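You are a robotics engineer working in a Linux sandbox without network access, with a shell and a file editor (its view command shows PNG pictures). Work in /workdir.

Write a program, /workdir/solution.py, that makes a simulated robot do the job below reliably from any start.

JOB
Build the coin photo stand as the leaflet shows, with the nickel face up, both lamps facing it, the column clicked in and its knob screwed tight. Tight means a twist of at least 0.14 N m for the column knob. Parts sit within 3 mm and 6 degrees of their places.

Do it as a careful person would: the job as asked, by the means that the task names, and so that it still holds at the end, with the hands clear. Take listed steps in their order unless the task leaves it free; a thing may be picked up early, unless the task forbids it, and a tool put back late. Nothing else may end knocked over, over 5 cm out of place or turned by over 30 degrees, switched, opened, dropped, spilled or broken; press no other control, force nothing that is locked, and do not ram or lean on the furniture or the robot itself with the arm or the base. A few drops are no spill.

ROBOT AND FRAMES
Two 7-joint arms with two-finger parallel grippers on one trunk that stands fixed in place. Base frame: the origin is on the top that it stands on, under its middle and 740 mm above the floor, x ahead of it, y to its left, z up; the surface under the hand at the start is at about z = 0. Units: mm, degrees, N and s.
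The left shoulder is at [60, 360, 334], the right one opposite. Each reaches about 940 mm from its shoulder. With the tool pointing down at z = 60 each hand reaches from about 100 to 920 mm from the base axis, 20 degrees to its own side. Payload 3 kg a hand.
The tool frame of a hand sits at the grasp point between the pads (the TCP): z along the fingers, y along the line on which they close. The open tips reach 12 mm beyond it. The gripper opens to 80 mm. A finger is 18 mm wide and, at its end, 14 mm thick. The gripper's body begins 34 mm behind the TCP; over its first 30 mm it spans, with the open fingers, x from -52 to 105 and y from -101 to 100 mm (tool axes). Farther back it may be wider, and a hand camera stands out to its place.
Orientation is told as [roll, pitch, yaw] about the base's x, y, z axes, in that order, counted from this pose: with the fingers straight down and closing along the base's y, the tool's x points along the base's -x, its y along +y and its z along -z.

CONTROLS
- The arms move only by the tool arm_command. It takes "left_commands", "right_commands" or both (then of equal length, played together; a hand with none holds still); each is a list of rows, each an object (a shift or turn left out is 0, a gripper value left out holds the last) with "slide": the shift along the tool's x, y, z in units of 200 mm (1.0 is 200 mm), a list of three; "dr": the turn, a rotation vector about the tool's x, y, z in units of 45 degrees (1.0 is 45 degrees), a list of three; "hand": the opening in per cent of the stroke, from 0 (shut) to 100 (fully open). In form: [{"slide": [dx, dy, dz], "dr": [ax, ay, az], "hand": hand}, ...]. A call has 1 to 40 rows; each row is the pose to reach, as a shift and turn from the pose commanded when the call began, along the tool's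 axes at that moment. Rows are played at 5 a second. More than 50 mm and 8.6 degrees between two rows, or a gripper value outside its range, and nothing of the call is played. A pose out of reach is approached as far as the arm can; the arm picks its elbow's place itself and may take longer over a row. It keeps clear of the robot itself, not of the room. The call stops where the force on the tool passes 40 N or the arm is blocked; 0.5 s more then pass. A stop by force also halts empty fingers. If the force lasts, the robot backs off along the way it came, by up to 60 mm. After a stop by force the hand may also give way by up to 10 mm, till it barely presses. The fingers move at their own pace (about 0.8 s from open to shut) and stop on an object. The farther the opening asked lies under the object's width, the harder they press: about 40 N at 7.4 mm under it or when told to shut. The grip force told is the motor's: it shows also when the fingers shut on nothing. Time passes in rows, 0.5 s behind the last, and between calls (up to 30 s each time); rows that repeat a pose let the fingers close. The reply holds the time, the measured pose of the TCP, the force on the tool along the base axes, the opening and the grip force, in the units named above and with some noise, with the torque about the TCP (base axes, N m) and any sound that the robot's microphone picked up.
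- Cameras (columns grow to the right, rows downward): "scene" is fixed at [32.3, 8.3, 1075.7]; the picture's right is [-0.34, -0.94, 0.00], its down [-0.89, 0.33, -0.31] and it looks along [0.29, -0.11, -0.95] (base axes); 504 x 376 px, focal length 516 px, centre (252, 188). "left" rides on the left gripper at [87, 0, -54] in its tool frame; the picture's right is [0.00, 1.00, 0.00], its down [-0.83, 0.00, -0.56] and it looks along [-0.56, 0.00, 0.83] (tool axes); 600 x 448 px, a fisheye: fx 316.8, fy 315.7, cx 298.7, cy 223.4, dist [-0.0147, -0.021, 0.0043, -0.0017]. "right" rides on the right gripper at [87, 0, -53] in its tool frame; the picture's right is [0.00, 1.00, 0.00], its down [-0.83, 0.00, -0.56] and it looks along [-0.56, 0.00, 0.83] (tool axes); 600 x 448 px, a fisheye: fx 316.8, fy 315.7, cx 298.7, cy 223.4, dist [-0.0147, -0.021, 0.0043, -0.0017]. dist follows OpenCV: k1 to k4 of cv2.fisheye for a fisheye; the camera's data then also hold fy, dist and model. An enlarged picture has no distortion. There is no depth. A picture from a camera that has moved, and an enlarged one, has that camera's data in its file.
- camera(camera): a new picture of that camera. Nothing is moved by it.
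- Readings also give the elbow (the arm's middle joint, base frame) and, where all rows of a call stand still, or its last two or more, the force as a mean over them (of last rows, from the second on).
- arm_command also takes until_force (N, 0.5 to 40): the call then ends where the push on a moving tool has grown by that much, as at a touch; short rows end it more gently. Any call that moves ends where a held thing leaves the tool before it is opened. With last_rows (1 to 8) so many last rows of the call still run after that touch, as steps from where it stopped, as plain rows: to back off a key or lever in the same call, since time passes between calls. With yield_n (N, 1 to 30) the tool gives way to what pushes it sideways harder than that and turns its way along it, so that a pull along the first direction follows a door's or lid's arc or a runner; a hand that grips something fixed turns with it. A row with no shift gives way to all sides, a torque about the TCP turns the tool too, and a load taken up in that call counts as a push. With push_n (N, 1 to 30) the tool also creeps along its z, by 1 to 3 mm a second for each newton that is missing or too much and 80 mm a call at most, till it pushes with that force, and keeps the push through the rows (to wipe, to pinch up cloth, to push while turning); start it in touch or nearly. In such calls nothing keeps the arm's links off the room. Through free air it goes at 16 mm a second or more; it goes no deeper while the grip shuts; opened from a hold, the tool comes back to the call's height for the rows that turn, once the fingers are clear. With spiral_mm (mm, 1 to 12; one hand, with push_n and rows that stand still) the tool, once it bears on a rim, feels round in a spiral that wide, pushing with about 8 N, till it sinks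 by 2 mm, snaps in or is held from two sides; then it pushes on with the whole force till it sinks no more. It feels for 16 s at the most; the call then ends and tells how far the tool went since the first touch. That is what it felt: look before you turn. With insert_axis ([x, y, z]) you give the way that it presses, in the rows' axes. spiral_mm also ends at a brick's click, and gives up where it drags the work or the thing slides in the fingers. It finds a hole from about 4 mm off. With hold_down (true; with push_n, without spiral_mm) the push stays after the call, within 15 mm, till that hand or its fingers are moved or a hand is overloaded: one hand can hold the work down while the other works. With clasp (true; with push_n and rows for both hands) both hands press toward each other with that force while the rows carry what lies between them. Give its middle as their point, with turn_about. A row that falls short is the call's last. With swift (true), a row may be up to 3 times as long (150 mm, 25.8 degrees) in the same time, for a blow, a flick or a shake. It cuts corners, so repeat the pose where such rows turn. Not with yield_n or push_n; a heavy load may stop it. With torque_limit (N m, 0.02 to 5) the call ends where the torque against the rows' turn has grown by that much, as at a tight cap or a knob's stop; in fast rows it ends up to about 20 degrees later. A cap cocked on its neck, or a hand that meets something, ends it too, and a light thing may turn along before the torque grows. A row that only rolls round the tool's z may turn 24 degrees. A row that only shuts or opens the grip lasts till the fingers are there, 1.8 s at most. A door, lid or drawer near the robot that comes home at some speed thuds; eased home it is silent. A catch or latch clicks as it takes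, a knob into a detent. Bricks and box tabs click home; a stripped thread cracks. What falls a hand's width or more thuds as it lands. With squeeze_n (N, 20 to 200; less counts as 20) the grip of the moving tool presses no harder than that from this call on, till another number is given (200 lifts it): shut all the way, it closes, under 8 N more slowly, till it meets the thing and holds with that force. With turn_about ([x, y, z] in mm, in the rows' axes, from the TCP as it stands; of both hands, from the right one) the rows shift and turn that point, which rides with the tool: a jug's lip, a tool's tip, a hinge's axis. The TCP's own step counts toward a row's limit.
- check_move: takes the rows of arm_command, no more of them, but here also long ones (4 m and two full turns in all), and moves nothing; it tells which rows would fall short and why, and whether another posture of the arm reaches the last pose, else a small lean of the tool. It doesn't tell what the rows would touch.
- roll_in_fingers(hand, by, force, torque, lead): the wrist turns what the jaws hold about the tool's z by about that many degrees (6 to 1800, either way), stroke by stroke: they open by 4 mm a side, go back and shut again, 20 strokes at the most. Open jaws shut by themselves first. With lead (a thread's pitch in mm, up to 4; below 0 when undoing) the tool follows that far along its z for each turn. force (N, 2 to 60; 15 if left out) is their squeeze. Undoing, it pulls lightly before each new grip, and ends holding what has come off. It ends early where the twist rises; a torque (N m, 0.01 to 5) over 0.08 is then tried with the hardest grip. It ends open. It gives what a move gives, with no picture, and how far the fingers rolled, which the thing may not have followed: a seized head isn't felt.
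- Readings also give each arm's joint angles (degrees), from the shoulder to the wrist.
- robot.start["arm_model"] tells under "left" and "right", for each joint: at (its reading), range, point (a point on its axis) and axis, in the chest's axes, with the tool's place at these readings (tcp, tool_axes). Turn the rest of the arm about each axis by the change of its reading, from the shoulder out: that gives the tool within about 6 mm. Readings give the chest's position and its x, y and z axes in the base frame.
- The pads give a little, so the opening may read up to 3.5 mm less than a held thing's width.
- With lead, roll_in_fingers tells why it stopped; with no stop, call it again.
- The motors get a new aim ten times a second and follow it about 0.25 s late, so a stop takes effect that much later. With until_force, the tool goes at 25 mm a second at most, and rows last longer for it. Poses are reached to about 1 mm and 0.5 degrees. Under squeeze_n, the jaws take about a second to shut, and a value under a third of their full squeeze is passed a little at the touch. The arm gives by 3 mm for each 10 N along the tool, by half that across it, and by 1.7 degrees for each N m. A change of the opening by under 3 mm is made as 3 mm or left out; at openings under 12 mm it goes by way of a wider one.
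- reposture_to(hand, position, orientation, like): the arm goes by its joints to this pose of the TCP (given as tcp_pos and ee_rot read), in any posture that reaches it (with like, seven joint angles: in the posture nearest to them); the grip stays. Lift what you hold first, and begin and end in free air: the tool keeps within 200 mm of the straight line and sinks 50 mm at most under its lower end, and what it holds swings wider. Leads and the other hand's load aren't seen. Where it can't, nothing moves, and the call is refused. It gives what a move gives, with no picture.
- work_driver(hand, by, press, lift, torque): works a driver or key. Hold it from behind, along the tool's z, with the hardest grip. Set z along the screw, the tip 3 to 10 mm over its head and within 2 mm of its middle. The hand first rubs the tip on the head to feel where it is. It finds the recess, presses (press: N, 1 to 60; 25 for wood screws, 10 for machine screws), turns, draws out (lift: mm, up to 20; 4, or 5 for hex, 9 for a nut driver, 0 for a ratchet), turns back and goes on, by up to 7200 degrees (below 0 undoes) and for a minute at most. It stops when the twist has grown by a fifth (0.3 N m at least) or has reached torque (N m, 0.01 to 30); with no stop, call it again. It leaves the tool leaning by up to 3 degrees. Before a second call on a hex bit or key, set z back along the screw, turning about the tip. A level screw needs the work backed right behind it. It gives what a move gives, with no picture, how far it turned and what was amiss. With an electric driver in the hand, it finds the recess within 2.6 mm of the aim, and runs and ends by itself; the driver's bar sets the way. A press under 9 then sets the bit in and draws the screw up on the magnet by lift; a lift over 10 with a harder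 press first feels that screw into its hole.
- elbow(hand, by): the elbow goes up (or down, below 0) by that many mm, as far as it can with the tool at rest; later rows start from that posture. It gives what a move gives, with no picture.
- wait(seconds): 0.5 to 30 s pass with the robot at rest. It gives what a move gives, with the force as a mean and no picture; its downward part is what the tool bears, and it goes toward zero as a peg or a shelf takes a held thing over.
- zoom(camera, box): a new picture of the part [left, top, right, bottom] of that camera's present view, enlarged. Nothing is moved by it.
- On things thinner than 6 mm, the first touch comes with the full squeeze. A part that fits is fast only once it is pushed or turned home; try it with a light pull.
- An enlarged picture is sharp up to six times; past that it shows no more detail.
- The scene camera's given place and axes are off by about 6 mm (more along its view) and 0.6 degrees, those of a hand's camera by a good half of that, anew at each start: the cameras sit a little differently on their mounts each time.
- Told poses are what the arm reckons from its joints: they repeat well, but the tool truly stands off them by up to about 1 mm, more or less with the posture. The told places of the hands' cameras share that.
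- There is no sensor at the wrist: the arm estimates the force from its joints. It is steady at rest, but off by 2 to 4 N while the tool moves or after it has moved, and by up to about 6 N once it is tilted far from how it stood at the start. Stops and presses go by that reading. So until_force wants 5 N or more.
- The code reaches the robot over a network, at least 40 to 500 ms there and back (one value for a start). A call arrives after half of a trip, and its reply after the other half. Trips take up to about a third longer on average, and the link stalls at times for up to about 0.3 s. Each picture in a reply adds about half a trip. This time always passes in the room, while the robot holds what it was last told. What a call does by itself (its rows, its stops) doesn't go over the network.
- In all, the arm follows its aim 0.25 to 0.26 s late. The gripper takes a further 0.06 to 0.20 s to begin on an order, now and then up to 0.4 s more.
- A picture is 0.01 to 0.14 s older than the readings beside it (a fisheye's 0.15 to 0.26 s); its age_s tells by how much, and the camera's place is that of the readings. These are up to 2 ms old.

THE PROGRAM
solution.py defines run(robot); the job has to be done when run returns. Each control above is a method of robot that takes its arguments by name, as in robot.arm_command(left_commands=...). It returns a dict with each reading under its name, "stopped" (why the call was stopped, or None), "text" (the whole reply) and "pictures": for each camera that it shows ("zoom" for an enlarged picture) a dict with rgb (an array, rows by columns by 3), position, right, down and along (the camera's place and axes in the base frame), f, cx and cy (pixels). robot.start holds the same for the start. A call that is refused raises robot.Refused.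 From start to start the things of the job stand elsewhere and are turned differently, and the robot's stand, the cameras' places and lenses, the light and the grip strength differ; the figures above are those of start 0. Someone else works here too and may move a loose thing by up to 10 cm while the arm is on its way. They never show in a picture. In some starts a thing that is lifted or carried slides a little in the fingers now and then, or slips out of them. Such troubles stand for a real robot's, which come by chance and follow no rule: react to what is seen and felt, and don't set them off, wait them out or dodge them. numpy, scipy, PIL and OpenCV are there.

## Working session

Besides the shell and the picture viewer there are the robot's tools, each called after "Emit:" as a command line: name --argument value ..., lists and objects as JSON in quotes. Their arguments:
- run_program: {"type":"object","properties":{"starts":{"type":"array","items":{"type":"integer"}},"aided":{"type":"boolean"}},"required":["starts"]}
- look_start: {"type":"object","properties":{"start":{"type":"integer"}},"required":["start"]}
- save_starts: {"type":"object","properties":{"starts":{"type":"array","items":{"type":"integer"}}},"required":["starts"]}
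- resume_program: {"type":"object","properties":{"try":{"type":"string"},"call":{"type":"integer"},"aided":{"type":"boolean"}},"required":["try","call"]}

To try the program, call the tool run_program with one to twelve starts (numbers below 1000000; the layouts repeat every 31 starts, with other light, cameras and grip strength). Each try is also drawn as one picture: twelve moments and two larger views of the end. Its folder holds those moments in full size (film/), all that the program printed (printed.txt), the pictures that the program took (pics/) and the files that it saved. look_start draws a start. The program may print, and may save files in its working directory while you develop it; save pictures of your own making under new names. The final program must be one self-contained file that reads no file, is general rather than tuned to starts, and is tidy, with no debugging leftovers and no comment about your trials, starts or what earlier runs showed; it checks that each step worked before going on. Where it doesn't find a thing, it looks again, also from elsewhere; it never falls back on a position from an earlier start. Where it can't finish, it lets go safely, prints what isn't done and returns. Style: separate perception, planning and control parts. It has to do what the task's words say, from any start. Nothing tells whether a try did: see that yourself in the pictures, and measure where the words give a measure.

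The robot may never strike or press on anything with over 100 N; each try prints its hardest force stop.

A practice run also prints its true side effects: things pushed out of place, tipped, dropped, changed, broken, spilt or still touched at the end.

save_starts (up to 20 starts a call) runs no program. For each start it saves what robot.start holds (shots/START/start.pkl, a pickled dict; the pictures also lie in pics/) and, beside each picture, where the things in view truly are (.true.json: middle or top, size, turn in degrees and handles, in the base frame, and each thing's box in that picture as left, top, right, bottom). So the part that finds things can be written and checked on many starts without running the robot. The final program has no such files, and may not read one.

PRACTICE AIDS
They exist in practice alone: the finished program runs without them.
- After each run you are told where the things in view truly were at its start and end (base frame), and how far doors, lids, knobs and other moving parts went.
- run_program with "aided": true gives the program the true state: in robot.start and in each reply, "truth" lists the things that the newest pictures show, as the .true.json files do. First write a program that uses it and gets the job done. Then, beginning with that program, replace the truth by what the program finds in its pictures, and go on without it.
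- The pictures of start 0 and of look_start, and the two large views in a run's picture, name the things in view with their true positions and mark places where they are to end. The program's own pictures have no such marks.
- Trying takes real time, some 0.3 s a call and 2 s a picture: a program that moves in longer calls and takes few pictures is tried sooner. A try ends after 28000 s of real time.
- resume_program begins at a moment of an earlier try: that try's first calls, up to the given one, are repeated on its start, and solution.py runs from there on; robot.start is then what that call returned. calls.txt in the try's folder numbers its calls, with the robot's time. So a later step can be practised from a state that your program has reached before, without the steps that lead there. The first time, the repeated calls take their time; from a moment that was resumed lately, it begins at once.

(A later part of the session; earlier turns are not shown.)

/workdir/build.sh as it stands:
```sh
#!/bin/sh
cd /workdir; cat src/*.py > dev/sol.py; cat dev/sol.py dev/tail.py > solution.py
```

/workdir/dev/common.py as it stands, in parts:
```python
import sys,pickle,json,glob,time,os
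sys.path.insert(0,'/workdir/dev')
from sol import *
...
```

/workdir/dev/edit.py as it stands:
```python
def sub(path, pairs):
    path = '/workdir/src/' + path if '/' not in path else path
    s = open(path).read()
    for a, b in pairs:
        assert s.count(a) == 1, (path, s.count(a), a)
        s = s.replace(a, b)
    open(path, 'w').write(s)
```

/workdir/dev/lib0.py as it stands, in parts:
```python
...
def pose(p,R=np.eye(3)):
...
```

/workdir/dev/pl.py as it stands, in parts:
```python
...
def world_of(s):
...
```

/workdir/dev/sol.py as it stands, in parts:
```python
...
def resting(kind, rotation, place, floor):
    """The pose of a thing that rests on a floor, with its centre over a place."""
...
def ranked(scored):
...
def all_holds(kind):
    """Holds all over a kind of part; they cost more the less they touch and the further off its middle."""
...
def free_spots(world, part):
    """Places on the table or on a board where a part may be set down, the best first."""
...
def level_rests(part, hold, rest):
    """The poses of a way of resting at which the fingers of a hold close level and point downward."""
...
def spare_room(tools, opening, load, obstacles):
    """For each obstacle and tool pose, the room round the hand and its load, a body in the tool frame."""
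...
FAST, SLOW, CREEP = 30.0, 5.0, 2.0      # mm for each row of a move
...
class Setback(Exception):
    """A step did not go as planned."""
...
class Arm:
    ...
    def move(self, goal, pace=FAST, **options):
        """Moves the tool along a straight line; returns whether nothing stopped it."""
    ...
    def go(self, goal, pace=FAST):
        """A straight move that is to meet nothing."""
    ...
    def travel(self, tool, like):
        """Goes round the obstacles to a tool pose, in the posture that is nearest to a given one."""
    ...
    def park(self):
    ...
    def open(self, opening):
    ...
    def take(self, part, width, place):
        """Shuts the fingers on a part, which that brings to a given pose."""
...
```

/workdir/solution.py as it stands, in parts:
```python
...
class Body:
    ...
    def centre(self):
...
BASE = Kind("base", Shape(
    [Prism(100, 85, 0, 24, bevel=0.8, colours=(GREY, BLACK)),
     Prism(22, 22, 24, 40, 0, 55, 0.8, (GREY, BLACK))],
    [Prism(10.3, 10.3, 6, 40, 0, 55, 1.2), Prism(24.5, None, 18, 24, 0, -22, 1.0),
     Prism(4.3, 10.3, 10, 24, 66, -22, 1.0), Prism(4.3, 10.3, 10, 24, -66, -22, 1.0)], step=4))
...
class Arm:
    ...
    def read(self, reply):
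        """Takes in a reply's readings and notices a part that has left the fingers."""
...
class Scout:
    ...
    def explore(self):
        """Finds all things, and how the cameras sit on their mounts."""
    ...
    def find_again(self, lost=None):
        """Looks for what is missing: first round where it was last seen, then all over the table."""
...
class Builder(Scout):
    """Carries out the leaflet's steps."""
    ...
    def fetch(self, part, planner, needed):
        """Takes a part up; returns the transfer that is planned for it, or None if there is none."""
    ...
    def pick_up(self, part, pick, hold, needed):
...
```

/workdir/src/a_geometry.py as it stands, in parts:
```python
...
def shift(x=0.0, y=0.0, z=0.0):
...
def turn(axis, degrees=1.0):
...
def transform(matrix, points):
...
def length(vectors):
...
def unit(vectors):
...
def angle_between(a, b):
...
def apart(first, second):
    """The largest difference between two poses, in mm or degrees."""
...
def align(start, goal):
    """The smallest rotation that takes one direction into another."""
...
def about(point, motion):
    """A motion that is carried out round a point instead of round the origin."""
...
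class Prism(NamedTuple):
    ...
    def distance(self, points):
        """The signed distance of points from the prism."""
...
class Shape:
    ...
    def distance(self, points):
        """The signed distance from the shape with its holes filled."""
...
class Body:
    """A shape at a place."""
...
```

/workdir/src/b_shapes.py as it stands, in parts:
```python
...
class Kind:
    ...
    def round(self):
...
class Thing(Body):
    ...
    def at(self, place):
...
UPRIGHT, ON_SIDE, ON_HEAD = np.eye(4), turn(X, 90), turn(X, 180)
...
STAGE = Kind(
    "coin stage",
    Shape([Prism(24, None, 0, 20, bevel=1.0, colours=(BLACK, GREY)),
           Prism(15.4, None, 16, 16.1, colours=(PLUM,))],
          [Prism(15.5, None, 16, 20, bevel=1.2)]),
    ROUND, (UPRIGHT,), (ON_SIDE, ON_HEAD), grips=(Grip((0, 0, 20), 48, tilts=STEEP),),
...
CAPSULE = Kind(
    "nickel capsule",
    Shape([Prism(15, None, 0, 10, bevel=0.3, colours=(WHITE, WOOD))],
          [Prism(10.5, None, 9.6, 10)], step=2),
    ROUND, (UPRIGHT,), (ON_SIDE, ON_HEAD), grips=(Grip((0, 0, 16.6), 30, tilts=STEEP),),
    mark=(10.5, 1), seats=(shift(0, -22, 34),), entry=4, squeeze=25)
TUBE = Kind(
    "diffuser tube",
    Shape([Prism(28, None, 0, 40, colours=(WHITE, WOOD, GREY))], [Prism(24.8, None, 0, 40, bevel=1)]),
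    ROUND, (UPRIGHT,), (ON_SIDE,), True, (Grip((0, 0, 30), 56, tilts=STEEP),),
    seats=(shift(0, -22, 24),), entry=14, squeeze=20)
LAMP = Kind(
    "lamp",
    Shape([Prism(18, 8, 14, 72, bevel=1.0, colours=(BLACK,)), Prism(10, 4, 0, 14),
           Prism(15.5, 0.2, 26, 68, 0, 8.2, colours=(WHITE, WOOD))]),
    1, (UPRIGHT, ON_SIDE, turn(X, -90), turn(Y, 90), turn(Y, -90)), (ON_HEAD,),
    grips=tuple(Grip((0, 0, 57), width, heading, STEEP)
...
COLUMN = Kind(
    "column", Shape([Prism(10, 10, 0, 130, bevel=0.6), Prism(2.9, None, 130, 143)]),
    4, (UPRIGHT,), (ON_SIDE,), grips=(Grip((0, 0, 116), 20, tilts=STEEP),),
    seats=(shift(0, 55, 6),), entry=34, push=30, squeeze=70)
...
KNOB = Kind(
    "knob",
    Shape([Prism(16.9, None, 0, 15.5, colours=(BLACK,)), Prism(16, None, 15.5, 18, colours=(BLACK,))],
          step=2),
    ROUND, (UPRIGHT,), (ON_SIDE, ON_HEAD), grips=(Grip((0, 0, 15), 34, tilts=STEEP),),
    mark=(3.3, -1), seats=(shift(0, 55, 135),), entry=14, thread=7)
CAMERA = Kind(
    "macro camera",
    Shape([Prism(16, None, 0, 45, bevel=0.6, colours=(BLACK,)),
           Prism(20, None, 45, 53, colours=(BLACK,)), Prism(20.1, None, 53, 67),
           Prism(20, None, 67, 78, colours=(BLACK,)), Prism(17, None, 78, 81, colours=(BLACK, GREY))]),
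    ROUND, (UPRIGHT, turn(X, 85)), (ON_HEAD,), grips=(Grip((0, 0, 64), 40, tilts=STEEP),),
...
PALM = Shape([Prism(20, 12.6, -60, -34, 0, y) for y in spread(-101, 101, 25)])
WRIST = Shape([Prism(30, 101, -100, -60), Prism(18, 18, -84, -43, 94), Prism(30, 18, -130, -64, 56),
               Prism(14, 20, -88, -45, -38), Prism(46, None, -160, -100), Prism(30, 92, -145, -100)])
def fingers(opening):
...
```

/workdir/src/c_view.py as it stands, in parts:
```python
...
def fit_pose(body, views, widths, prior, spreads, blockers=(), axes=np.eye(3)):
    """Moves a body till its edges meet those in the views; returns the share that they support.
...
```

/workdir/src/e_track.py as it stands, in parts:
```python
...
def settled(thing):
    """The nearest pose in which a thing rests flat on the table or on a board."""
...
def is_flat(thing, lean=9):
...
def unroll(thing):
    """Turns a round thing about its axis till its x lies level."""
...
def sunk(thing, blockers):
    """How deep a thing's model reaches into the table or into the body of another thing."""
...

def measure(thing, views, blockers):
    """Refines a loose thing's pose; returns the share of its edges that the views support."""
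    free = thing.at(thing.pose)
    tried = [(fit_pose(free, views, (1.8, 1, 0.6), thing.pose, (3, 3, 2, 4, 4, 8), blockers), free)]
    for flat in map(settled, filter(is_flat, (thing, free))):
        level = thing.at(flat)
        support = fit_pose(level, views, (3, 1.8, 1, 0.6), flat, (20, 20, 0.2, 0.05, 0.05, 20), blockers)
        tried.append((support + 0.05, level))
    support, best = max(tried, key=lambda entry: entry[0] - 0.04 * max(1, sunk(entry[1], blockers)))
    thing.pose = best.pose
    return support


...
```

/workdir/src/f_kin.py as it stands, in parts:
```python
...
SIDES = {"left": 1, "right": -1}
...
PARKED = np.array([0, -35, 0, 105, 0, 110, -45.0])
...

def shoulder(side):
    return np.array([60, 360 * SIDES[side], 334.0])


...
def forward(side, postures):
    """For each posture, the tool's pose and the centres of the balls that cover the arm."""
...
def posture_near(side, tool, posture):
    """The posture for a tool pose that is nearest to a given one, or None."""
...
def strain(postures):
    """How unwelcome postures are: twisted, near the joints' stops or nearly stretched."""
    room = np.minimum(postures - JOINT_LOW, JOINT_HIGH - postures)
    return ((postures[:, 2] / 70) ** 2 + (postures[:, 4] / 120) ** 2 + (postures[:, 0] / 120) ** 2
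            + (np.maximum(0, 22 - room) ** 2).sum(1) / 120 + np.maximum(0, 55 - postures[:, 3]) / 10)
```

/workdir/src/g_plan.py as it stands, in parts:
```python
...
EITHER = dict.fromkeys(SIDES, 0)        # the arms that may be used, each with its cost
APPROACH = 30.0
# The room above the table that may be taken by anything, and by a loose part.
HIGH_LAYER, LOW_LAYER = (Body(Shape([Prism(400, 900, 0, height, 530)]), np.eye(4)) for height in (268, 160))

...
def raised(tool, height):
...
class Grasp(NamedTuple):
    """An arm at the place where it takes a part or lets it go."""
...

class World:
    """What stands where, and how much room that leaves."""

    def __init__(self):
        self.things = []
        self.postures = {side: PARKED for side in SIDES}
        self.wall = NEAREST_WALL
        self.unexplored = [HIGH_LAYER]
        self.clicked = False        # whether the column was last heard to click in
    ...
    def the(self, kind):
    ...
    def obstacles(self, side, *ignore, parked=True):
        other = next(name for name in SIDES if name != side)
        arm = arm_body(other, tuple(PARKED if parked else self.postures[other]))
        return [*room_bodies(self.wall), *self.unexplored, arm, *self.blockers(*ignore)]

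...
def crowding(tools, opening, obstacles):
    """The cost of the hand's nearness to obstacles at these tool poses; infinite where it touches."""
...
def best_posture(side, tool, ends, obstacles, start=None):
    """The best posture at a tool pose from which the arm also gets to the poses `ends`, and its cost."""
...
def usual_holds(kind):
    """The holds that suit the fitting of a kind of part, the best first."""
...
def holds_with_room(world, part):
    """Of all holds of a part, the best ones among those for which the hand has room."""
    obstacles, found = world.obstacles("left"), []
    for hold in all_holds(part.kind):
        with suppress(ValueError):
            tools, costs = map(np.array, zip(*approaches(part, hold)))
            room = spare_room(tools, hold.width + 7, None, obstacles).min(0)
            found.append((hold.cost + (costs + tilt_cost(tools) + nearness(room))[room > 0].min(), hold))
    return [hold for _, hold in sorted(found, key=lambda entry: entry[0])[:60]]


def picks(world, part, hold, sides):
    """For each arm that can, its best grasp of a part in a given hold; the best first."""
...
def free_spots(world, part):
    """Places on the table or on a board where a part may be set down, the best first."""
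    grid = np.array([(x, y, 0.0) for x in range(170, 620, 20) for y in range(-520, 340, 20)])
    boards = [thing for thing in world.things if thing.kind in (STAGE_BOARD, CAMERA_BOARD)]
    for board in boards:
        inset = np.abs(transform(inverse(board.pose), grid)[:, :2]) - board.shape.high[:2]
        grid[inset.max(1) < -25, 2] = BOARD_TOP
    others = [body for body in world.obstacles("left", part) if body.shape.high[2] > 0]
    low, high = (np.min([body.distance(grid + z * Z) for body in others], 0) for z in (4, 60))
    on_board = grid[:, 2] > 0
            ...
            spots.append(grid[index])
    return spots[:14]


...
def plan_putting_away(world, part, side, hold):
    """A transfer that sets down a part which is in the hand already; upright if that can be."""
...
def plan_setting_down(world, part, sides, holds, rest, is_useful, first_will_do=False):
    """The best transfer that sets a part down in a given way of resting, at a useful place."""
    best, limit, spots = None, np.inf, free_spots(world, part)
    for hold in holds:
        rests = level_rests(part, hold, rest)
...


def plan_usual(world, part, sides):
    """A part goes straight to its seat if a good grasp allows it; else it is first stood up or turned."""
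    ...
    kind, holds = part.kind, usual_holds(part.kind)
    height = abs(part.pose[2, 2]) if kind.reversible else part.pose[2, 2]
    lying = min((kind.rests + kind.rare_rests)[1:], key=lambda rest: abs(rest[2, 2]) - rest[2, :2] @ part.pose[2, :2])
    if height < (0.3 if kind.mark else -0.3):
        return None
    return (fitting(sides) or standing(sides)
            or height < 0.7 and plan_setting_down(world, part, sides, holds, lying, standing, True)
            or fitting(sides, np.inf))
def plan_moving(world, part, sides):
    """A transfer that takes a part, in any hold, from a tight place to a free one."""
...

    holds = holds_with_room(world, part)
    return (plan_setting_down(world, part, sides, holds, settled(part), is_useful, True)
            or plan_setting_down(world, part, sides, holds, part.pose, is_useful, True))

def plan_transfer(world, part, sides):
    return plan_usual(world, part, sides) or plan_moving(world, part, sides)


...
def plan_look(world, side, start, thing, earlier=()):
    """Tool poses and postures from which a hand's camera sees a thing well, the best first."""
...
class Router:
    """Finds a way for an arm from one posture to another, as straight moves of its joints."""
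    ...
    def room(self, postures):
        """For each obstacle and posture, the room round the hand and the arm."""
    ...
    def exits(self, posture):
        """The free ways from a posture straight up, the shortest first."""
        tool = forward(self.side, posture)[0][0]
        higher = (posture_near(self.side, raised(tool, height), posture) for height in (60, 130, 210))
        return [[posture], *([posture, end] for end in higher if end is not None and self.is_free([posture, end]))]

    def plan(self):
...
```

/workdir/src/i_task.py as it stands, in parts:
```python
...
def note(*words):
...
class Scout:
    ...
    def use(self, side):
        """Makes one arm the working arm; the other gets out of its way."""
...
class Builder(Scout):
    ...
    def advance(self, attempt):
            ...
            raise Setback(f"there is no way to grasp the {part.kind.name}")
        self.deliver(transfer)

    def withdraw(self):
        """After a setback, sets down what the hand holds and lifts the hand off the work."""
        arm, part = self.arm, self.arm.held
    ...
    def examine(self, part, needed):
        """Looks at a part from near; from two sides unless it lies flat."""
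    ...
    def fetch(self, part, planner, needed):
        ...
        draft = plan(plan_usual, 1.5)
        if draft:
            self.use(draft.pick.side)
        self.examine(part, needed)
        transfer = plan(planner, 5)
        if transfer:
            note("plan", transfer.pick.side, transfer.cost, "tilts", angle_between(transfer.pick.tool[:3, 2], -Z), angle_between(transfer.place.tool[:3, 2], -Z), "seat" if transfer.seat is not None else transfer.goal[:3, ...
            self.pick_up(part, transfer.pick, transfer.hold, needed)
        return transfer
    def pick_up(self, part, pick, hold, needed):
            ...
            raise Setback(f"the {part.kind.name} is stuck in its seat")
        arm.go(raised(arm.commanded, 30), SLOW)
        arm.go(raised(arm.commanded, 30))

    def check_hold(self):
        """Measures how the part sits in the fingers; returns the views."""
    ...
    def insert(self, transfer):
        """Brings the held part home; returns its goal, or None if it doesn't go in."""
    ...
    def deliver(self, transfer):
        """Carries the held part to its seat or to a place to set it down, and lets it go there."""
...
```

```bash
cd /workdir/dev; rm -rf src_bak_024; cp -r ../src src_bak_024; cat > /tmp/e2.py <<'E'
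import sys; sys.path.insert(0,'/workdir/dev')
from edit import sub
sub('e_track.py',[
('''def measure(thing, views, blockers):
    """Refines a loose thing's pose; returns the share of its edges that the views support."""
    free = thing.at(thing.pose)
''','''def unlikely(thing, blockers):
    """How much it counts against a pose that the thing sinks into others or leans on nothing."""
    skin = transform(thing.pose, thing.shape.skin[0])
    afloat = 0 if is_flat(thing) else min([12] + [body.distance(skin).min() for body in blockers])
    return 0.04 * max(1, sunk(thing, blockers)) + 0.015 * max(0, afloat - 3)


def leaning_fits(thing, views, blockers):
    """Fits of a thing that start from leaning it in all directions, each with its support."""
    flat = thing.at(settled(thing))
    for lean, heading in itertools.product((13, 27), range(0, 360, 60)):
        trial = thing.at(about(flat.centre, turn(turn(Z, heading)[:3, 0], lean)) @ flat.pose)
        trial.pose = pose(thing.centre - trial.centre) @ trial.pose
        yield fit_pose(trial, views, (4, 2.5, 1.5, 1, 0.6), trial.pose, (6, 6, 6, 8, 8, 8), blockers) - 0.03, trial


def measure(thing, views, blockers):
    """Refines a loose thing's pose; returns the share of its edges that the views support."""
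    free = thing.at(thing.pose)
'''),
("""    support, best = max(tried, key=lambda entry: entry[0] - 0.04 * max(1, sunk(entry[1], blockers)))
""","""    if ranked(tried)[0][0] < 0.65:
        tried += leaning_fits(thing, views[:4], blockers)
    support, best = max(tried, key=lambda entry: entry[0] - unlikely(entry[1], blockers))
"""),
])
sub('f_kin.py',[
("""            + (np.maximum(0, 22 - room) ** 2).sum(1) / 120 + np.maximum(0, 55 - postures[:, 3]) / 10)""",
"""            + (np.maximum(0, 22 - room) ** 2).sum(1) / 120
            + np.maximum(0, 55 - postures[:, 3]) / 10 + np.maximum(0, postures[:, 3] - 162))"""),
('"""How unwelcome postures are: twisted, near the joints\' stops or nearly stretched."""','"""How unwelcome postures are: twisted, near the joints\' stops, nearly stretched or folded."""'),
("def shoulder(side):","""def opposite(side):
    return next(other for other in SIDES if other != side)


def shoulder(side):"""),
])
sub('g_plan.py',[
("APPROACH = 30.0\n","APPROACH = 30.0\nHANDS_APART = 170.0     # from where a hand comes to take a part from the other\n"),
('''class World:''','''class Handover(NamedTuple):
    """Taking a part up and passing it to the other hand, which takes it from its top."""
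    pick: Grasp
    hold: Hold
    give: Grasp
    take: Grasp
    new_hold: Hold


class World:'''),
("""        other = next(name for name in SIDES if name != side)
""","""        other = opposite(side)
"""),
("def plan_usual(world, part, sides):",'''def uprightness(part):
    return abs(part.pose[2, 2]) if part.kind.reversible else part.pose[2, 2]


def is_overturned(part):
    """Whether one hand can't right a part: it is upside down, or a low one that stands on its rim."""
    return uprightness(part) < (0.6 if part.kind.mark else -0.3)


def plan_usual(world, part, sides):'''),
("""    height = abs(part.pose[2, 2]) if kind.reversible else part.pose[2, 2]
""",""),
("""    if height < (0.3 if kind.mark else -0.3):
""","""    if is_overturned(part):
"""),
("or height < 0.7 and plan_setting_down","or uprightness(part) < 0.6 and plan_setting_down"),
('''def plan_transfer(world, part, sides):
    return plan_usual(world, part, sides) or plan_moving(world, part, sides)
''','''def second_hold(part, first):
    """A hold from the top that leaves room for a hand which has the part already, or None."""
    hand = [Body(shape, first.tool) for shape in (fingers(first.width), fingers(first.width + 13), PALM, WRIST)]
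    found = [hold._replace(tool=twin @ hold.tool) for hold in usual_holds(part.kind) if hold.tool[2, 2] < -0.8
             for twin in part.kind.twins]
    costs = [hold.cost + crowding([hold.tool @ shift(z=-back) for back in (0, 20, 50)], hold.width + 13, hand)
             for hold in found]
    return found[np.argmin(costs)] if min(costs) < 12 else None


def plan_meeting(world, part, side, holds):
    """The best grasps at which two hands can meet over the table in their holds of a part, or None."""
    across = align(holds[0].tool[:3, 2] - holds[1].tool[:3, 2], -SIDES[side] * Y)
    best, limit = None, np.inf
    for height, spin in itertools.product((260, 340, 420), range(0, 360, 30)):
        grasps = []
        for name, hold in zip((side, opposite(side)), holds):
            tool, obstacles = shift(430, 0, height) @ turn(Y, spin) @ across @ hold.tool, world.obstacles(name, part)
            away = tool @ shift(z=-HANDS_APART)
            posture, effort = best_posture(name, tool, [away], obstacles)
            cost = height / 100 + effort + 5 * crowding([tool, away], 80, obstacles)
            grasps.append(Grasp(name, tool, posture, hold.width + 13, cost))
        if grasps[0].cost + grasps[1].cost < limit:
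            best, limit = grasps, grasps[0].cost + grasps[1].cost
    return best


def plan_handover(world, part, sides):
    """A way to right a part with both hands, or None."""
    for hold in holds_with_room(world, part):
        new_hold = second_hold(part, hold)
        for pick in picks(world, part, hold, sides) if new_hold else ():
            meeting = plan_meeting(world, part, pick.side, (hold, new_hold))
            if meeting:
                return Handover(pick, hold, *meeting, new_hold)
    return None


def plan_transfer(world, part, sides):
    return (plan_usual(world, part, sides) or not is_overturned(part) and plan_moving(world, part, sides)
            or plan_handover(world, part, sides))
'''),
('''        """The free ways from a posture straight up, the shortest first."""
        tool = forward(self.side, posture)[0][0]
        higher = (posture_near(self.side, raised(tool, height), posture) for height in (60, 130, 210))
''','''        """The free ways from a posture upward and, near the arm's own foot, outward; the shortest first."""
        tool = forward(self.side, posture)[0][0]
        outward = (tool[:3, 3] - shoulder(self.side)) * (1, 1, 0)
        ways = [Z, Z + 1.2 * unit(outward)][:1 + (length(outward) < 280)]
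        higher = (posture_near(self.side, pose(height * way) @ tool, posture)
                  for height in (60, 130, 210) for way in ways)
'''),
])
sub('i_task.py',[
("""        self.deliver(transfer)

    def withdraw""","""        if isinstance(transfer, Handover):
            self.hand_over(transfer)
        else:
            self.deliver(transfer)

    def withdraw"""),
('''        """After a setback, sets down what the hand holds and lifts the hand off the work."""''','''        """Sets down what the hand still holds and lifts the hand off the work."""'''),
("""        if draft:
            self.use(draft.pick.side)
        self.examine(part, needed)
        transfer = plan(planner, 5)
        if transfer:
            note("plan", transfer.pick.side, transfer.cost, "tilts", angle_between(transfer.pick.tool[:3, 2], -Z), angle_between(transfer.place.tool[:3, 2], -Z), "seat" if transfer.seat is not None else transfer.goal[:3, 3])
""","""        self.use(draft.pick.side if draft
                 else max(SIDES, key=lambda side: len(plan_look(self.world, side, PARKED, part))))
        self.examine(part, needed)
        transfer = plan(planner, 5)
        if transfer:
            note("plan", part.centre, part.pose[:3, 2], transfer.pick.side, angle_between(transfer.pick.tool[:3, 2], -Z), *(["HANDOVER"] if isinstance(transfer, Handover) else [transfer.cost, angle_between(transfer.place.tool[:3, 2], -Z), "seat" if transfer.seat is not None else transfer.goal[:3, 3]]))
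"""),
("""        arm.go(raised(arm.commanded, 30), SLOW)
        arm.go(raised(arm.commanded, 30))
""",'''        for pace in (SLOW, FAST):
            with suppress(NoWay):
                arm.go(raised(arm.commanded, 30), pace)

    def hand_over(self, plan):
        """Passes the held part to the other hand, which becomes the working one."""
        giver, taker, part, self.grasp = self.arm, self.arms[plan.take.side], self.arm.held, plan.pick
        giver.travel(plan.give.tool, plan.give.posture)
        self.check_hold()
        tool, leaver = part.pose @ plan.new_hold.tool, taker
        taker.open(plan.take.opening)
        taker.travel(tool @ shift(z=-HANDS_APART), plan.take.posture)
        try:
            taker.go(tool @ shift(z=-45))
            if not taker.move(tool, SLOW, until_force=10) or apart(taker.tool, tool) > 4:
                raise Setback("the hands can't meet")
            taker.take(part, plan.new_hold.width, part.pose)
            self.arm, leaver = taker, giver
        finally:
            leaver.open((plan.give if leaver is giver else plan.take).opening)
            leaver.move(leaver.tool @ shift(z=-40), SLOW)
            leaver.move(leaver.tool @ shift(z=40 - HANDS_APART))
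            leaver.park()
'''),
])
E
python3 /tmp/e2.py && ../build.sh; export OMP_NUM_THREADS=1; cat > t15.py <<'E'
from pl import *
w=world_of(0)
for k,rests in ((KNOB,(ON_HEAD,ON_SIDE)),(CAPSULE,(ON_HEAD,ON_SIDE)),(STAGE,(ON_HEAD,ON_SIDE)),(CAMERA,(ON_HEAD,)),(LAMP,(ON_HEAD,)),(TUBE,(ON_SIDE,)),(COLUMN,(ON_SIDE,))):
    t=w.the(k); old=t.pose
    for r in rests:
        t.pose=resting(k,turn(Z,40)@r,(520,-260),0); unroll(t); t0=time.time()
        tr=plan_transfer(w,t,EITHER); t1=time.time()-t0
        if isinstance(tr,Handover):
            g,k2=tr.give,tr.take; a=posture_near(tr.pick.side,raised(tr.pick.tool,60),tr.pick.posture)
            r1=Router(g.side,a,g.posture,tr.hold.width,Body(k.shape,inverse(tr.hold.tool)),w.obstacles(g.side,t)).plan()
            w.postures[g.side]=g.posture; b=posture_near(k2.side,k2.tool@shift(z=-HANDS_APART),k2.posture)
            r2=Router(k2.side,PARKED,b,k2.opening,None,w.obstacles(k2.side,t,parked=False)).plan(); w.postures[g.side]=PARKED
            pa=plan_putting_away(w,t,k2.side,tr.new_hold)
            print(k.name,r[2,2].round(),'HO %.0fs'%t1,tr.pick.side,'tilt %.0f'%angle_between(tr.pick.tool[:3,2],-Z),'between %.0f'%angle_between(g.tool[:3,2],k2.tool[:3,2]),'z',g.tool[2,3].round(),'cost %.1f %.1f'%(g.cost,k2.cost),g.posture.round(),k2.posture.round(),r1 and len(r1),r2 and len(r2),pa and pa.goal[2,2].round(2),flush=True)
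        else: print(k.name,r[2,2].round(),'%.0fs'%t1,tr and (tr.cost,tr.seat is not None,tr.goal[2,2]),flush=True)
    t.pose=old
E
timeout 550 python3 t15.py
```

```text
knob -1.0 HO 4s right tilt 0 between 180 z 260.0 cost 4.5 4.1 [-19.   8.  45. 146. 110.  74.  24.] [ -5.   6.  28. 147. 109.  78. -80.] 4 3 None
knob 0.0 19s None
nickel capsule -1.0 HO 4s right tilt 0 between 180 z 260.0 cost 4.6 4.1 [-24.   8.  48. 147. 109.  74.  24.] [ -6.   5.  28. 148. 109.  78. -80.] 4 3 None
nickel capsule 0.0 14s None
coin stage -1.0 HO 3s right tilt 0 between 180 z 260.0 cost 4.5 4.9 [-18.   8.  44. 146. 110.  74.  24.] [-34.   8.  56. 148. 107.  74. -96.] 4 3 1.0
coin stage 0.0 19s None
macro camera -1.0 HO 3s right tilt 60 between 120 z 283.0 cost 4.4 4.9 [-26.   7.  59. 133.  78.  56. -96.] [  81.   -6.  -60.  140.   71.   65. -188.] 4 3 1.0
lamp -1.0 HO 4s right tilt 0 between 180 z 260.0 cost 4.2 5.7 [  38.    7.  -10.  145.  116.   78. -184.] [-58.  11.  74. 150. 100.  73.  84.] 4 3 1.0
diffuser tube 0.0 2s (np.float64(13.123056044999114), True, np.float64(1.0))
column 0.0 0s (np.float64(13.124816762949186), True, np.float64(1.0))
```

```bash
cd /workdir/dev; export OMP_NUM_THREADS=1; cat > t19.py <<'E'
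from pl import *
w=world_of(0)
t=w.the(KNOB); t.pose=resting(KNOB,ON_HEAD,(520,-260),0); tr=plan_transfer(w,t,EITHER); h=tr.new_hold; print(h.cost,h.width,h.tool.round(2),len(level_rests(t,h,UPRIGHT)))
sp=free_spots(w,t); print(sp[:3]); g=resting(KNOB,level_rests(t,h,UPRIGHT)[0],sp[0],sp[0][2]); print(g.round(2),(g@h.tool).round(2))
for k in (KNOB,CAPSULE,STAGE):
    t=w.the(k); old=t.pose; t.pose=resting(k,turn(Z,40)@ON_SIDE,(520,-260),0); unroll(t); res=[]
    for first in holds_with_room(w,t):
        if first.tool[2,2]<0.2: continue
        hand = [Body(shape, first.tool) for shape in (fingers(first.width), fingers(first.width + 13), PALM, WRIST)]
        found = [hold._replace(tool=twin @ hold.tool) for hold in usual_holds(k) if hold.tool[2, 2] < -0.6 for twin in k.twins]
        c=[crowding([x.tool @ shift(z=-b) for b in (0, 20, 50)], x.width + 13, hand) for x in found]; i=np.argmin(c)
        res.append((round(np.degrees(np.arcsin(first.tool[2,2]))),round(c[i],1),round(angle_between(found[i].tool[:3,2],-Z))))
    print(k.name,res); t.pose=old
E
timeout 550 python3 t19.py
```

```text
0.0 34 [[-0.26 -0.97  0.    0.  ]
 [-0.97  0.26  0.    0.  ]
 [-0.    0.   -1.   15.  ]
 [ 0.    0.    0.    1.  ]] 1
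[array([ 570., -280.,    0.]), array([ 550., -340.,    0.]), array([ 610., -320.,    0.])]
[[   0.97    0.26    0.    570.  ]
 [  -0.26    0.97    0.   -280.  ]
 [   0.      0.      1.      0.  ]
 [   0.      0.      0.      1.  ]] [[  -0.5    -0.87    0.    570.  ]
 [  -0.87    0.5     0.   -280.  ]
 [  -0.      0.     -1.     15.  ]
 [   0.      0.      0.      1.  ]]
knob []
nickel capsule []
coin stage []
```

```bash
cd /workdir/dev; export OMP_NUM_THREADS=1; python3 - <<'E'
from edit import sub
sub('g_plan.py',[("key=lambda entry: entry[0])[:60]]","key=lambda entry: entry[0])]"),
('"""Of all holds of a part, the best ones among those for which the hand has room."""','"""Of all holds of a part, those for which the hand has room, the best first."""'),
("    holds = holds_with_room(world, part)\n","    holds = holds_with_room(world, part)[:60]\n"),
("    for hold in holds_with_room(world, part):\n        new_hold","    for hold in sorted(holds_with_room(world, part), key=lambda hold: hold.cost - 6 * hold.tool[2, 2])[:60]:\n        new_hold"),
("    return spots[:14]","    return spots"),
("None, np.inf, free_spots(world, part)\n","None, np.inf, free_spots(world, part)[:14]\n"),
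("if hold.tool[2, 2] < -0.8\n","if hold.tool[2, 2] < -0.7\n"),
])
E
../build.sh; sed -i 's/for first in holds_with_room(w,t):/for first in sorted(holds_with_room(w,t),key=lambda hold: hold.cost - 6 * hold.tool[2, 2])[:30]:/; 3,4d' t19.py; timeout 250 python3 t19.py; timeout 300 python3 t15.py
```

```text
knob []
nickel capsule []
coin stage []
knob -1.0 HO 5s right tilt 0 between 180 z 260.0 cost 4.5 4.1 [-18.   8.  43. 146. 110.  74.  24.] [ -5.   6.  28. 147. 109.  78. -80.] 4 3 1.0
knob 0.0 28s None
nickel capsule -1.0 HO 4s right tilt 0 between 180 z 260.0 cost 4.6 4.1 [-22.   8.  47. 146. 109.  74.  24.] [ -6.   5.  28. 148. 109.  78. -80.] 4 3 1.0
nickel capsule 0.0 19s None
coin stage -1.0 HO 4s right tilt 0 between 180 z 260.0 cost 4.5 4.9 [-17.   8.  43. 146. 111.  74.  24.] [-34.   8.  56. 148. 107.  74. -96.] 4 3 1.0
coin stage 0.0 30s None
macro camera -1.0 HO 3s right tilt 45 between 135 z 344.0 cost 4.7 5.0 [-14.  12.  41. 126.  85.  79. -52.] [ -37.    6.   51.  133.   78.   91. -144.] 3 3 1.0
lamp -1.0 HO 4s right tilt 0 between 180 z 260.0 cost 4.2 5.7 [  38.    7.  -10.  145.  116.   78. -184.] [-58.  11.  74. 150. 100.  73.  84.] 4 3 1.0
diffuser tube 0.0 2s (np.float64(13.123056044999114), True, np.float64(1.0))
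column 0.0 0s (np.float64(13.124816762949186), True, np.float64(1.0))
```

```bash
cd /workdir/dev; export OMP_NUM_THREADS=1; cat > t19.py <<'E'
from pl import *
w=world_of(0)
for k in (KNOB,CAPSULE,STAGE):
    t=w.the(k); old=t.pose; t.pose=resting(k,turn(Z,40)@ON_SIDE,(520,-260),0); unroll(t)
    print(k.name,sorted(Counter(round(np.degrees(np.arcsin(np.clip(h.tool[2,2],-1,1)))) for h in all_holds(k)).items()))
    H=holds_with_room(w,t)
    print('  room',sorted(Counter((round(np.degrees(np.arcsin(np.clip(h.tool[2,2],-1,1)))),int(np.sign(h.tool[2,0]))) for h in H).items()))
    t.pose=old
E
python3 t19.py
```

```text
knob [(-90, 15), (-75, 30), (-60, 30), (-45, 44), (-30, 48), (-15, 42), (0, 42), (15, 42), (30, 52), (45, 50), (60, 36), (75, 36), (90, 18)]
  room [((-45, -1), 18), ((-30, -1), 18), ((-15, -1), 14), ((-15, 1), 14), ((0, -1), 12), ((0, 1), 12)]
nickel capsule [(-90, 15), (-75, 32), (-60, 42), (-45, 48), (-30, 48), (-15, 42), (0, 42), (15, 42), (30, 48), (45, 48), (60, 42), (75, 32), (90, 15)]
  room [((-45, -1), 12), ((-30, -1), 17), ((-15, -1), 14), ((-15, 1), 14), ((0, -1), 15), ((0, 1), 15)]
coin stage [(-90, 7), (-75, 24), (-60, 34), (-45, 36), (-30, 38), (-15, 28), (0, 28), (15, 28), (30, 38), (45, 36), (60, 34), (75, 24), (90, 7)]
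  room [((-45, -1), 18), ((-30, -1), 19), ((-30, 1), 5), ((-15, -1), 14), ((-15, 1), 14), ((0, -1), 9), ((0, 1), 9)]
```

```bash
cd /workdir/dev; export OMP_NUM_THREADS=1; cat > t19.py <<'E'
from pl import *
w=world_of(0)
for k in (KNOB,CAPSULE,STAGE):
    t=w.the(k); old=t.pose; t.pose=resting(k,turn(Z,-90)@ON_SIDE,(520,-460),0); unroll(t); res=[]
    for first in sorted(holds_with_room(w,t),key=lambda hold: hold.cost - 6 * hold.tool[2, 2])[:60:2]:
        hand = [Body(shape, first.tool) for shape in (fingers(first.width), fingers(first.width + 13), PALM, WRIST)]
        found = [hold._replace(tool=twin @ hold.tool) for hold in usual_holds(k) if hold.tool[2, 2] < -0.6 for twin in k.twins]
        c=[spare_room(np.array([x.tool @ shift(z=-b) for b in (0, 20, 50)]), x.width + 13, None, hand).min() for x in found]; i=np.argmax(c)
        res.append((round(np.degrees(np.arcsin(first.tool[2,2]))),int(np.sign(first.tool[2,0])),round(float(c[i]),1),round(angle_between(found[i].tool[:3,2],-Z))))
    print(k.name,res); t.pose=old
E
python3 t19.py
```

```text
knob [(45, 1, 7.4, 45), (45, 1, 5.7, 45), (45, 1, 9.1, 45), (45, 1, 10.5, 45), (45, 1, 10.6, 45), (45, 1, 9.3, 45), (45, 1, 12.3, 45), (30, 1, 1.9, 30), (30, 1, 3.2, 30), (30, 1, 0.6, 30), (30, 1, 4.4, 30), (30, 1, 1.0, 30), (30, 1, 5.1, 30), (30, 1, 2.6, 30), (30, 1, 1.3, 30), (30, 1, 8.7, 45), (30, 1, 6.5, 45), (15, -1, 3.4, 30), (15, -1, -0.8, 45), (15, -1, 0.2, 45), (15, -1, 1.7, 0), (15, -1, -1.4, 30), (30, 1, 5.6, 45), (15, 1, 1.8, 45), (15, 1, -0.6, 30), (15, 1, 0.8, 45), (15, -1, -2.1, 30), (15, -1, 4.8, 30), (45, 1, 15.4, 45), (15, -1, 1.5, 45)]
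nickel capsule [(45, 1, 9.0, 45), (45, 1, 10.4, 45), (45, 1, 11.1, 45), (45, 1, 12.0, 45), (30, 1, 4.1, 45), (30, 1, 5.6, 45), (30, 1, 5.1, 45), (45, 1, 13.0, 45), (30, 1, 7.1, 45), (30, 1, 7.0, 45), (30, 1, 3.6, 45), (30, 1, 7.8, 45), (45, 1, 13.8, 45), (45, 1, 11.0, 30), (15, -1, 2.1, 0), (30, 1, 8.8, 45), (15, 1, 2.7, 45), (15, 1, -0.7, 45), (15, 1, -0.8, 45), (15, 1, -0.8, 45), (15, 1, 1.7, 45), (15, 1, 0.6, 45), (15, 1, 3.1, 45), (15, 1, 2.0, 45), (15, 1, 3.4, 45), (15, 1, 4.5, 45), (15, 1, 3.5, 45), (15, 1, 5.4, 45), (15, 1, 3.8, 45), (0, 1, -5.6, 30)]
coin stage [(45, 1, 11.8, 30), (45, 1, 14.7, 30), (45, 1, 12.6, 30), (45, 1, 11.7, 30), (45, 1, 13.7, 30), (45, 1, 19.6, 30), (30, 1, 3.3, 45), (45, 1, 15.5, 45), (45, 1, 21.2, 30), (30, 1, 6.5, 30), (30, 1, -0.7, 30), (30, 1, 8.4, 45), (30, 1, 7.1, 30), (45, 1, 17.4, 30), (30, 1, 6.1, 30), (30, -1, 9.0, 30), (30, -1, 4.7, 30), (30, 1, 7.8, 30), (15, -1, -0.8, 45), (30, -1, 10.8, 30), (45, 1, 19.6, 45), (15, 1, -3.5, 30), (15, 1, 0.4, 45), (15, 1, -4.4, 45), (15, 1, -1.5, 45), (15, 1, -1.6, 45), (15, -1, 1.9, 45), (30, 1, 10.6, 30), (15, 1, -5.4, 45), (15, 1, -3.6, 45)]
```

```bash
cd /workdir/dev; export OMP_NUM_THREADS=1; python3 - <<'E'
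from edit import sub
sub('g_plan.py',[("""    for hold in sorted(holds_with_room(world, part), key=lambda hold: hold.cost - 6 * hold.tool[2, 2])[:60]:
        new_hold = second_hold(part, hold)
""","""    for hold in sorted(holds_with_room(world, part), key=lambda hold: hold.cost - 8 * hold.tool[2, 2]):
        new_hold = hold.tool[2, 2] > 0.4 and second_hold(part, hold)
"""),
("for hold in usual_holds(part.kind) if hold.tool[2, 2] < -0.7\n             for twin in part.kind.twins]",
 "for hold in usual_holds(part.kind) for twin in part.kind.twins\n             if hold.tool[2, 2] < -0.7 and hold.tool[2, 0] > -0.3]"),
("""    if is_overturned(part):
        return None
""","""    if is_overturned(part):
        return plan_handover(world, part, sides)
"""),
("""    return (plan_usual(world, part, sides) or not is_overturned(part) and plan_moving(world, part, sides)
            or plan_handover(world, part, sides))""","""    return plan_usual(world, part, sides) or plan_moving(world, part, sides)"""),
])
s=open('/workdir/src/g_plan.py').read()
a=s.index('def second_hold'); b=s.index('def plan_transfer'); blk=s[a:b]; s=s[:a]+s[b:]
i=s.index('def uprightness'); s=s[:i]+blk+s[i:]
open('/workdir/src/g_plan.py','w').write(s)
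E
../build.sh; timeout 400 python3 t15.py | cut -c1-130; cat > exp1.py <<'E'

_orient=orient; _second=second_hold
def _side_hold(part, first):
    hand = [Body(shape, first.tool) for shape in (fingers(first.width), fingers(first.width + 13), PALM, WRIST)]
    found = [hold._replace(tool=twin @ hold.tool) for hold in usual_holds(part.kind) for twin in part.kind.twins if -0.75 < hold.tool[2, 2] < -0.65 and hold.tool[2, 0] < -0.3]
    costs = [hold.cost + crowding([hold.tool @ shift(z=-back) for back in (0, 20, 50)], hold.width + 13, hand) for hold in found]
    return found[np.argmin(costs)] if min(costs) < 14 else None
def _build(self):
    global orient, second_hold
    self.explore(); w=self.world
    for kind, side in _JOBS(w):
        try:
            self.withdraw()
            part=w.the(kind); note("== SPOIL", kind.name, side, part.centre, part.pose[:3,2])
            self.use(max(SIDES, key=lambda s: len(plan_look(w, s, PARKED, part)))); self.examine(part, 0.4); note("seen", part.centre, part.pose[:3,2])
            part.pose=part.pose@about(part.shape.centre,ON_HEAD); orient=lambda *a: None
            if side: second_hold=_side_hold
            plan=plan_transfer(w,part,EITHER); second_hold=_second
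            if not isinstance(plan,Handover): note("NO PLAN"); orient=_orient; part.pose=part.pose@about(part.shape.centre,ON_HEAD); continue
            self.pick_up(part,plan.pick,plan.hold,0.3); self.hand_over(plan)
            rests=kind.rests
            if side: kind.rests=(ON_SIDE,)
            try: self.withdraw()
            finally: kind.rests=rests; orient=_orient
            for i in range(4):
                note("== MEND", kind.name, i); part=w.the(kind)
                self.examine(part,0.4); note("seen", part.centre, part.pose[:3,2])
                if not is_overturned(part): break
                plan=self.fetch(part,plan_transfer,0.4)
                self.hand_over(plan) if isinstance(plan,Handover) else self.deliver(plan)
                self.withdraw()
        except Setback as e:
            orient=_orient; note("SETBACK",e)
            if isinstance(e,Misplaced): self.find_again(e.thing)
def _JOBS(w):
    if w.the(BASE).centre[1]<-100: return [(KNOB,0),(CAPSULE,1),(STAGE,0)]
    return [(CAPSULE,0),(KNOB,1),(STAGE,1)]
Builder.build=_build
E
cat exp1.py >> ../solution.py
```

```text
knob -1.0 HO 4s right tilt 0 between 180 z 260.0 cost 4.5 4.1 [-18.   8.  43. 146. 110.  74.  24.] [ -5.   6.  28. 147. 109.  78. 
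knob 0.0 6s (np.float64(2.29681596002061), False, np.float64(6.123233995736766e-17))
nickel capsule -1.0 HO 4s right tilt 0 between 180 z 260.0 cost 4.6 4.1 [-22.   8.  47. 146. 109.  74.  24.] [ -6.   5.  28. 148. 
nickel capsule 0.0 13s (np.float64(4.3451643500678205), False, np.float64(6.123233995736766e-17))
coin stage -1.0 HO 3s right tilt 0 between 180 z 260.0 cost 4.5 4.9 [-17.   8.  43. 146. 111.  74.  24.] [-34.   8.  56. 148. 107.
coin stage 0.0 5s (np.float64(2.7725830833351757), False, np.float64(6.123233995736766e-17))
macro camera -1.0 HO 2s right tilt 45 between 135 z 344.0 cost 4.7 5.0 [-14.  12.  41. 126.  85.  79. -52.] [ -37.    6.   51.  13
lamp -1.0 HO 4s right tilt 0 between 180 z 260.0 cost 4.2 5.7 [  38.    7.  -10.  145.  116.   78. -184.] [-58.  11.  74. 150. 100
diffuser tube 0.0 2s (np.float64(13.123056044999114), True, np.float64(1.0))
column 0.0 0s (np.float64(13.124816762949186), True, np.float64(1.0))
```

```bash
cd /workdir && ls && cat build.sh && cat dev/exp1.py && wc -l src/*.py
```

```text
build.sh
dev
pics
runs
shots
solution.py
src
start0
#!/bin/sh
cd /workdir; cat src/*.py > dev/sol.py; cat dev/sol.py dev/tail.py > solution.py

_orient=orient; _second=second_hold
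def _side_hold(part, first):
    hand = [Body(shape, first.tool) for shape in (fingers(first.width), fingers(first.width + 13), PALM, WRIST)]
    found = [hold._replace(tool=twin @ hold.tool) for hold in usual_holds(part.kind) for twin in part.kind.twins if -0.75 < hold.tool[2, 2] < -0.65 and hold.tool[2, 0] < -0.3]
    costs = [hold.cost + crowding([hold.tool @ shift(z=-back) for back in (0, 20, 50)], hold.width + 13, hand) for hold in found]
    return found[np.argmin(costs)] if min(costs) < 14 else None
def _build(self):
    global orient, second_hold
    self.explore(); w=self.world
    for kind, side in _JOBS(w):
        try:
            self.withdraw()
            part=w.the(kind); note("== SPOIL", kind.name, side, part.centre, part.pose[:3,2])
            self.use(max(SIDES, key=lambda s: len(plan_look(w, s, PARKED, part)))); self.examine(part, 0.4); note("seen", part.centre, part.pose[:3,2])
            part.pose=part.pose@about(part.shape.centre,ON_HEAD); orient=lambda *a: None
            if side: second_hold=_side_hold
            plan=plan_transfer(w,part,EITHER); second_hold=_second
            if not isinstance(plan,Handover): note("NO PLAN"); orient=_orient; part.pose=part.pose@about(part.shape.centre,ON_HEAD); continue
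            self.pick_up(part,plan.pick,plan.hold,0.3); self.hand_over(plan)
            rests=kind.rests
            if side: kind.rests=(ON_SIDE,)
            try: self.withdraw()
            finally: kind.rests=rests; orient=_orient
            for i in range(4):
                note("== MEND", kind.name, i); part=w.the(kind)
                self.examine(part,0.4); note("seen", part.centre, part.pose[:3,2])
                if not is_overturned(part): break
                plan=self.fetch(part,plan_transfer,0.4)
                self.hand_over(plan) if isinstance(plan,Handover) else self.deliver(plan)
                self.withdraw()
        except Setback as e:
            orient=_orient; note("SETBACK",e)
            if isinstance(e,Misplaced): self.find_again(e.thing)
def _JOBS(w):
    if w.the(BASE).centre[1]<-100: return [(KNOB,0),(CAPSULE,1),(STAGE,0)]
    return [(CAPSULE,0),(KNOB,1),(STAGE,1)]
Builder.build=_build
   260 src/a_geometry.py
   187 src/b_shapes.py
   206 src/c_view.py
   183 src/d_detect.py
   170 src/e_track.py
    93 src/f_kin.py
   617 src/g_plan.py
   193 src/h_control.py
   476 src/i_task.py
  2385 total
```

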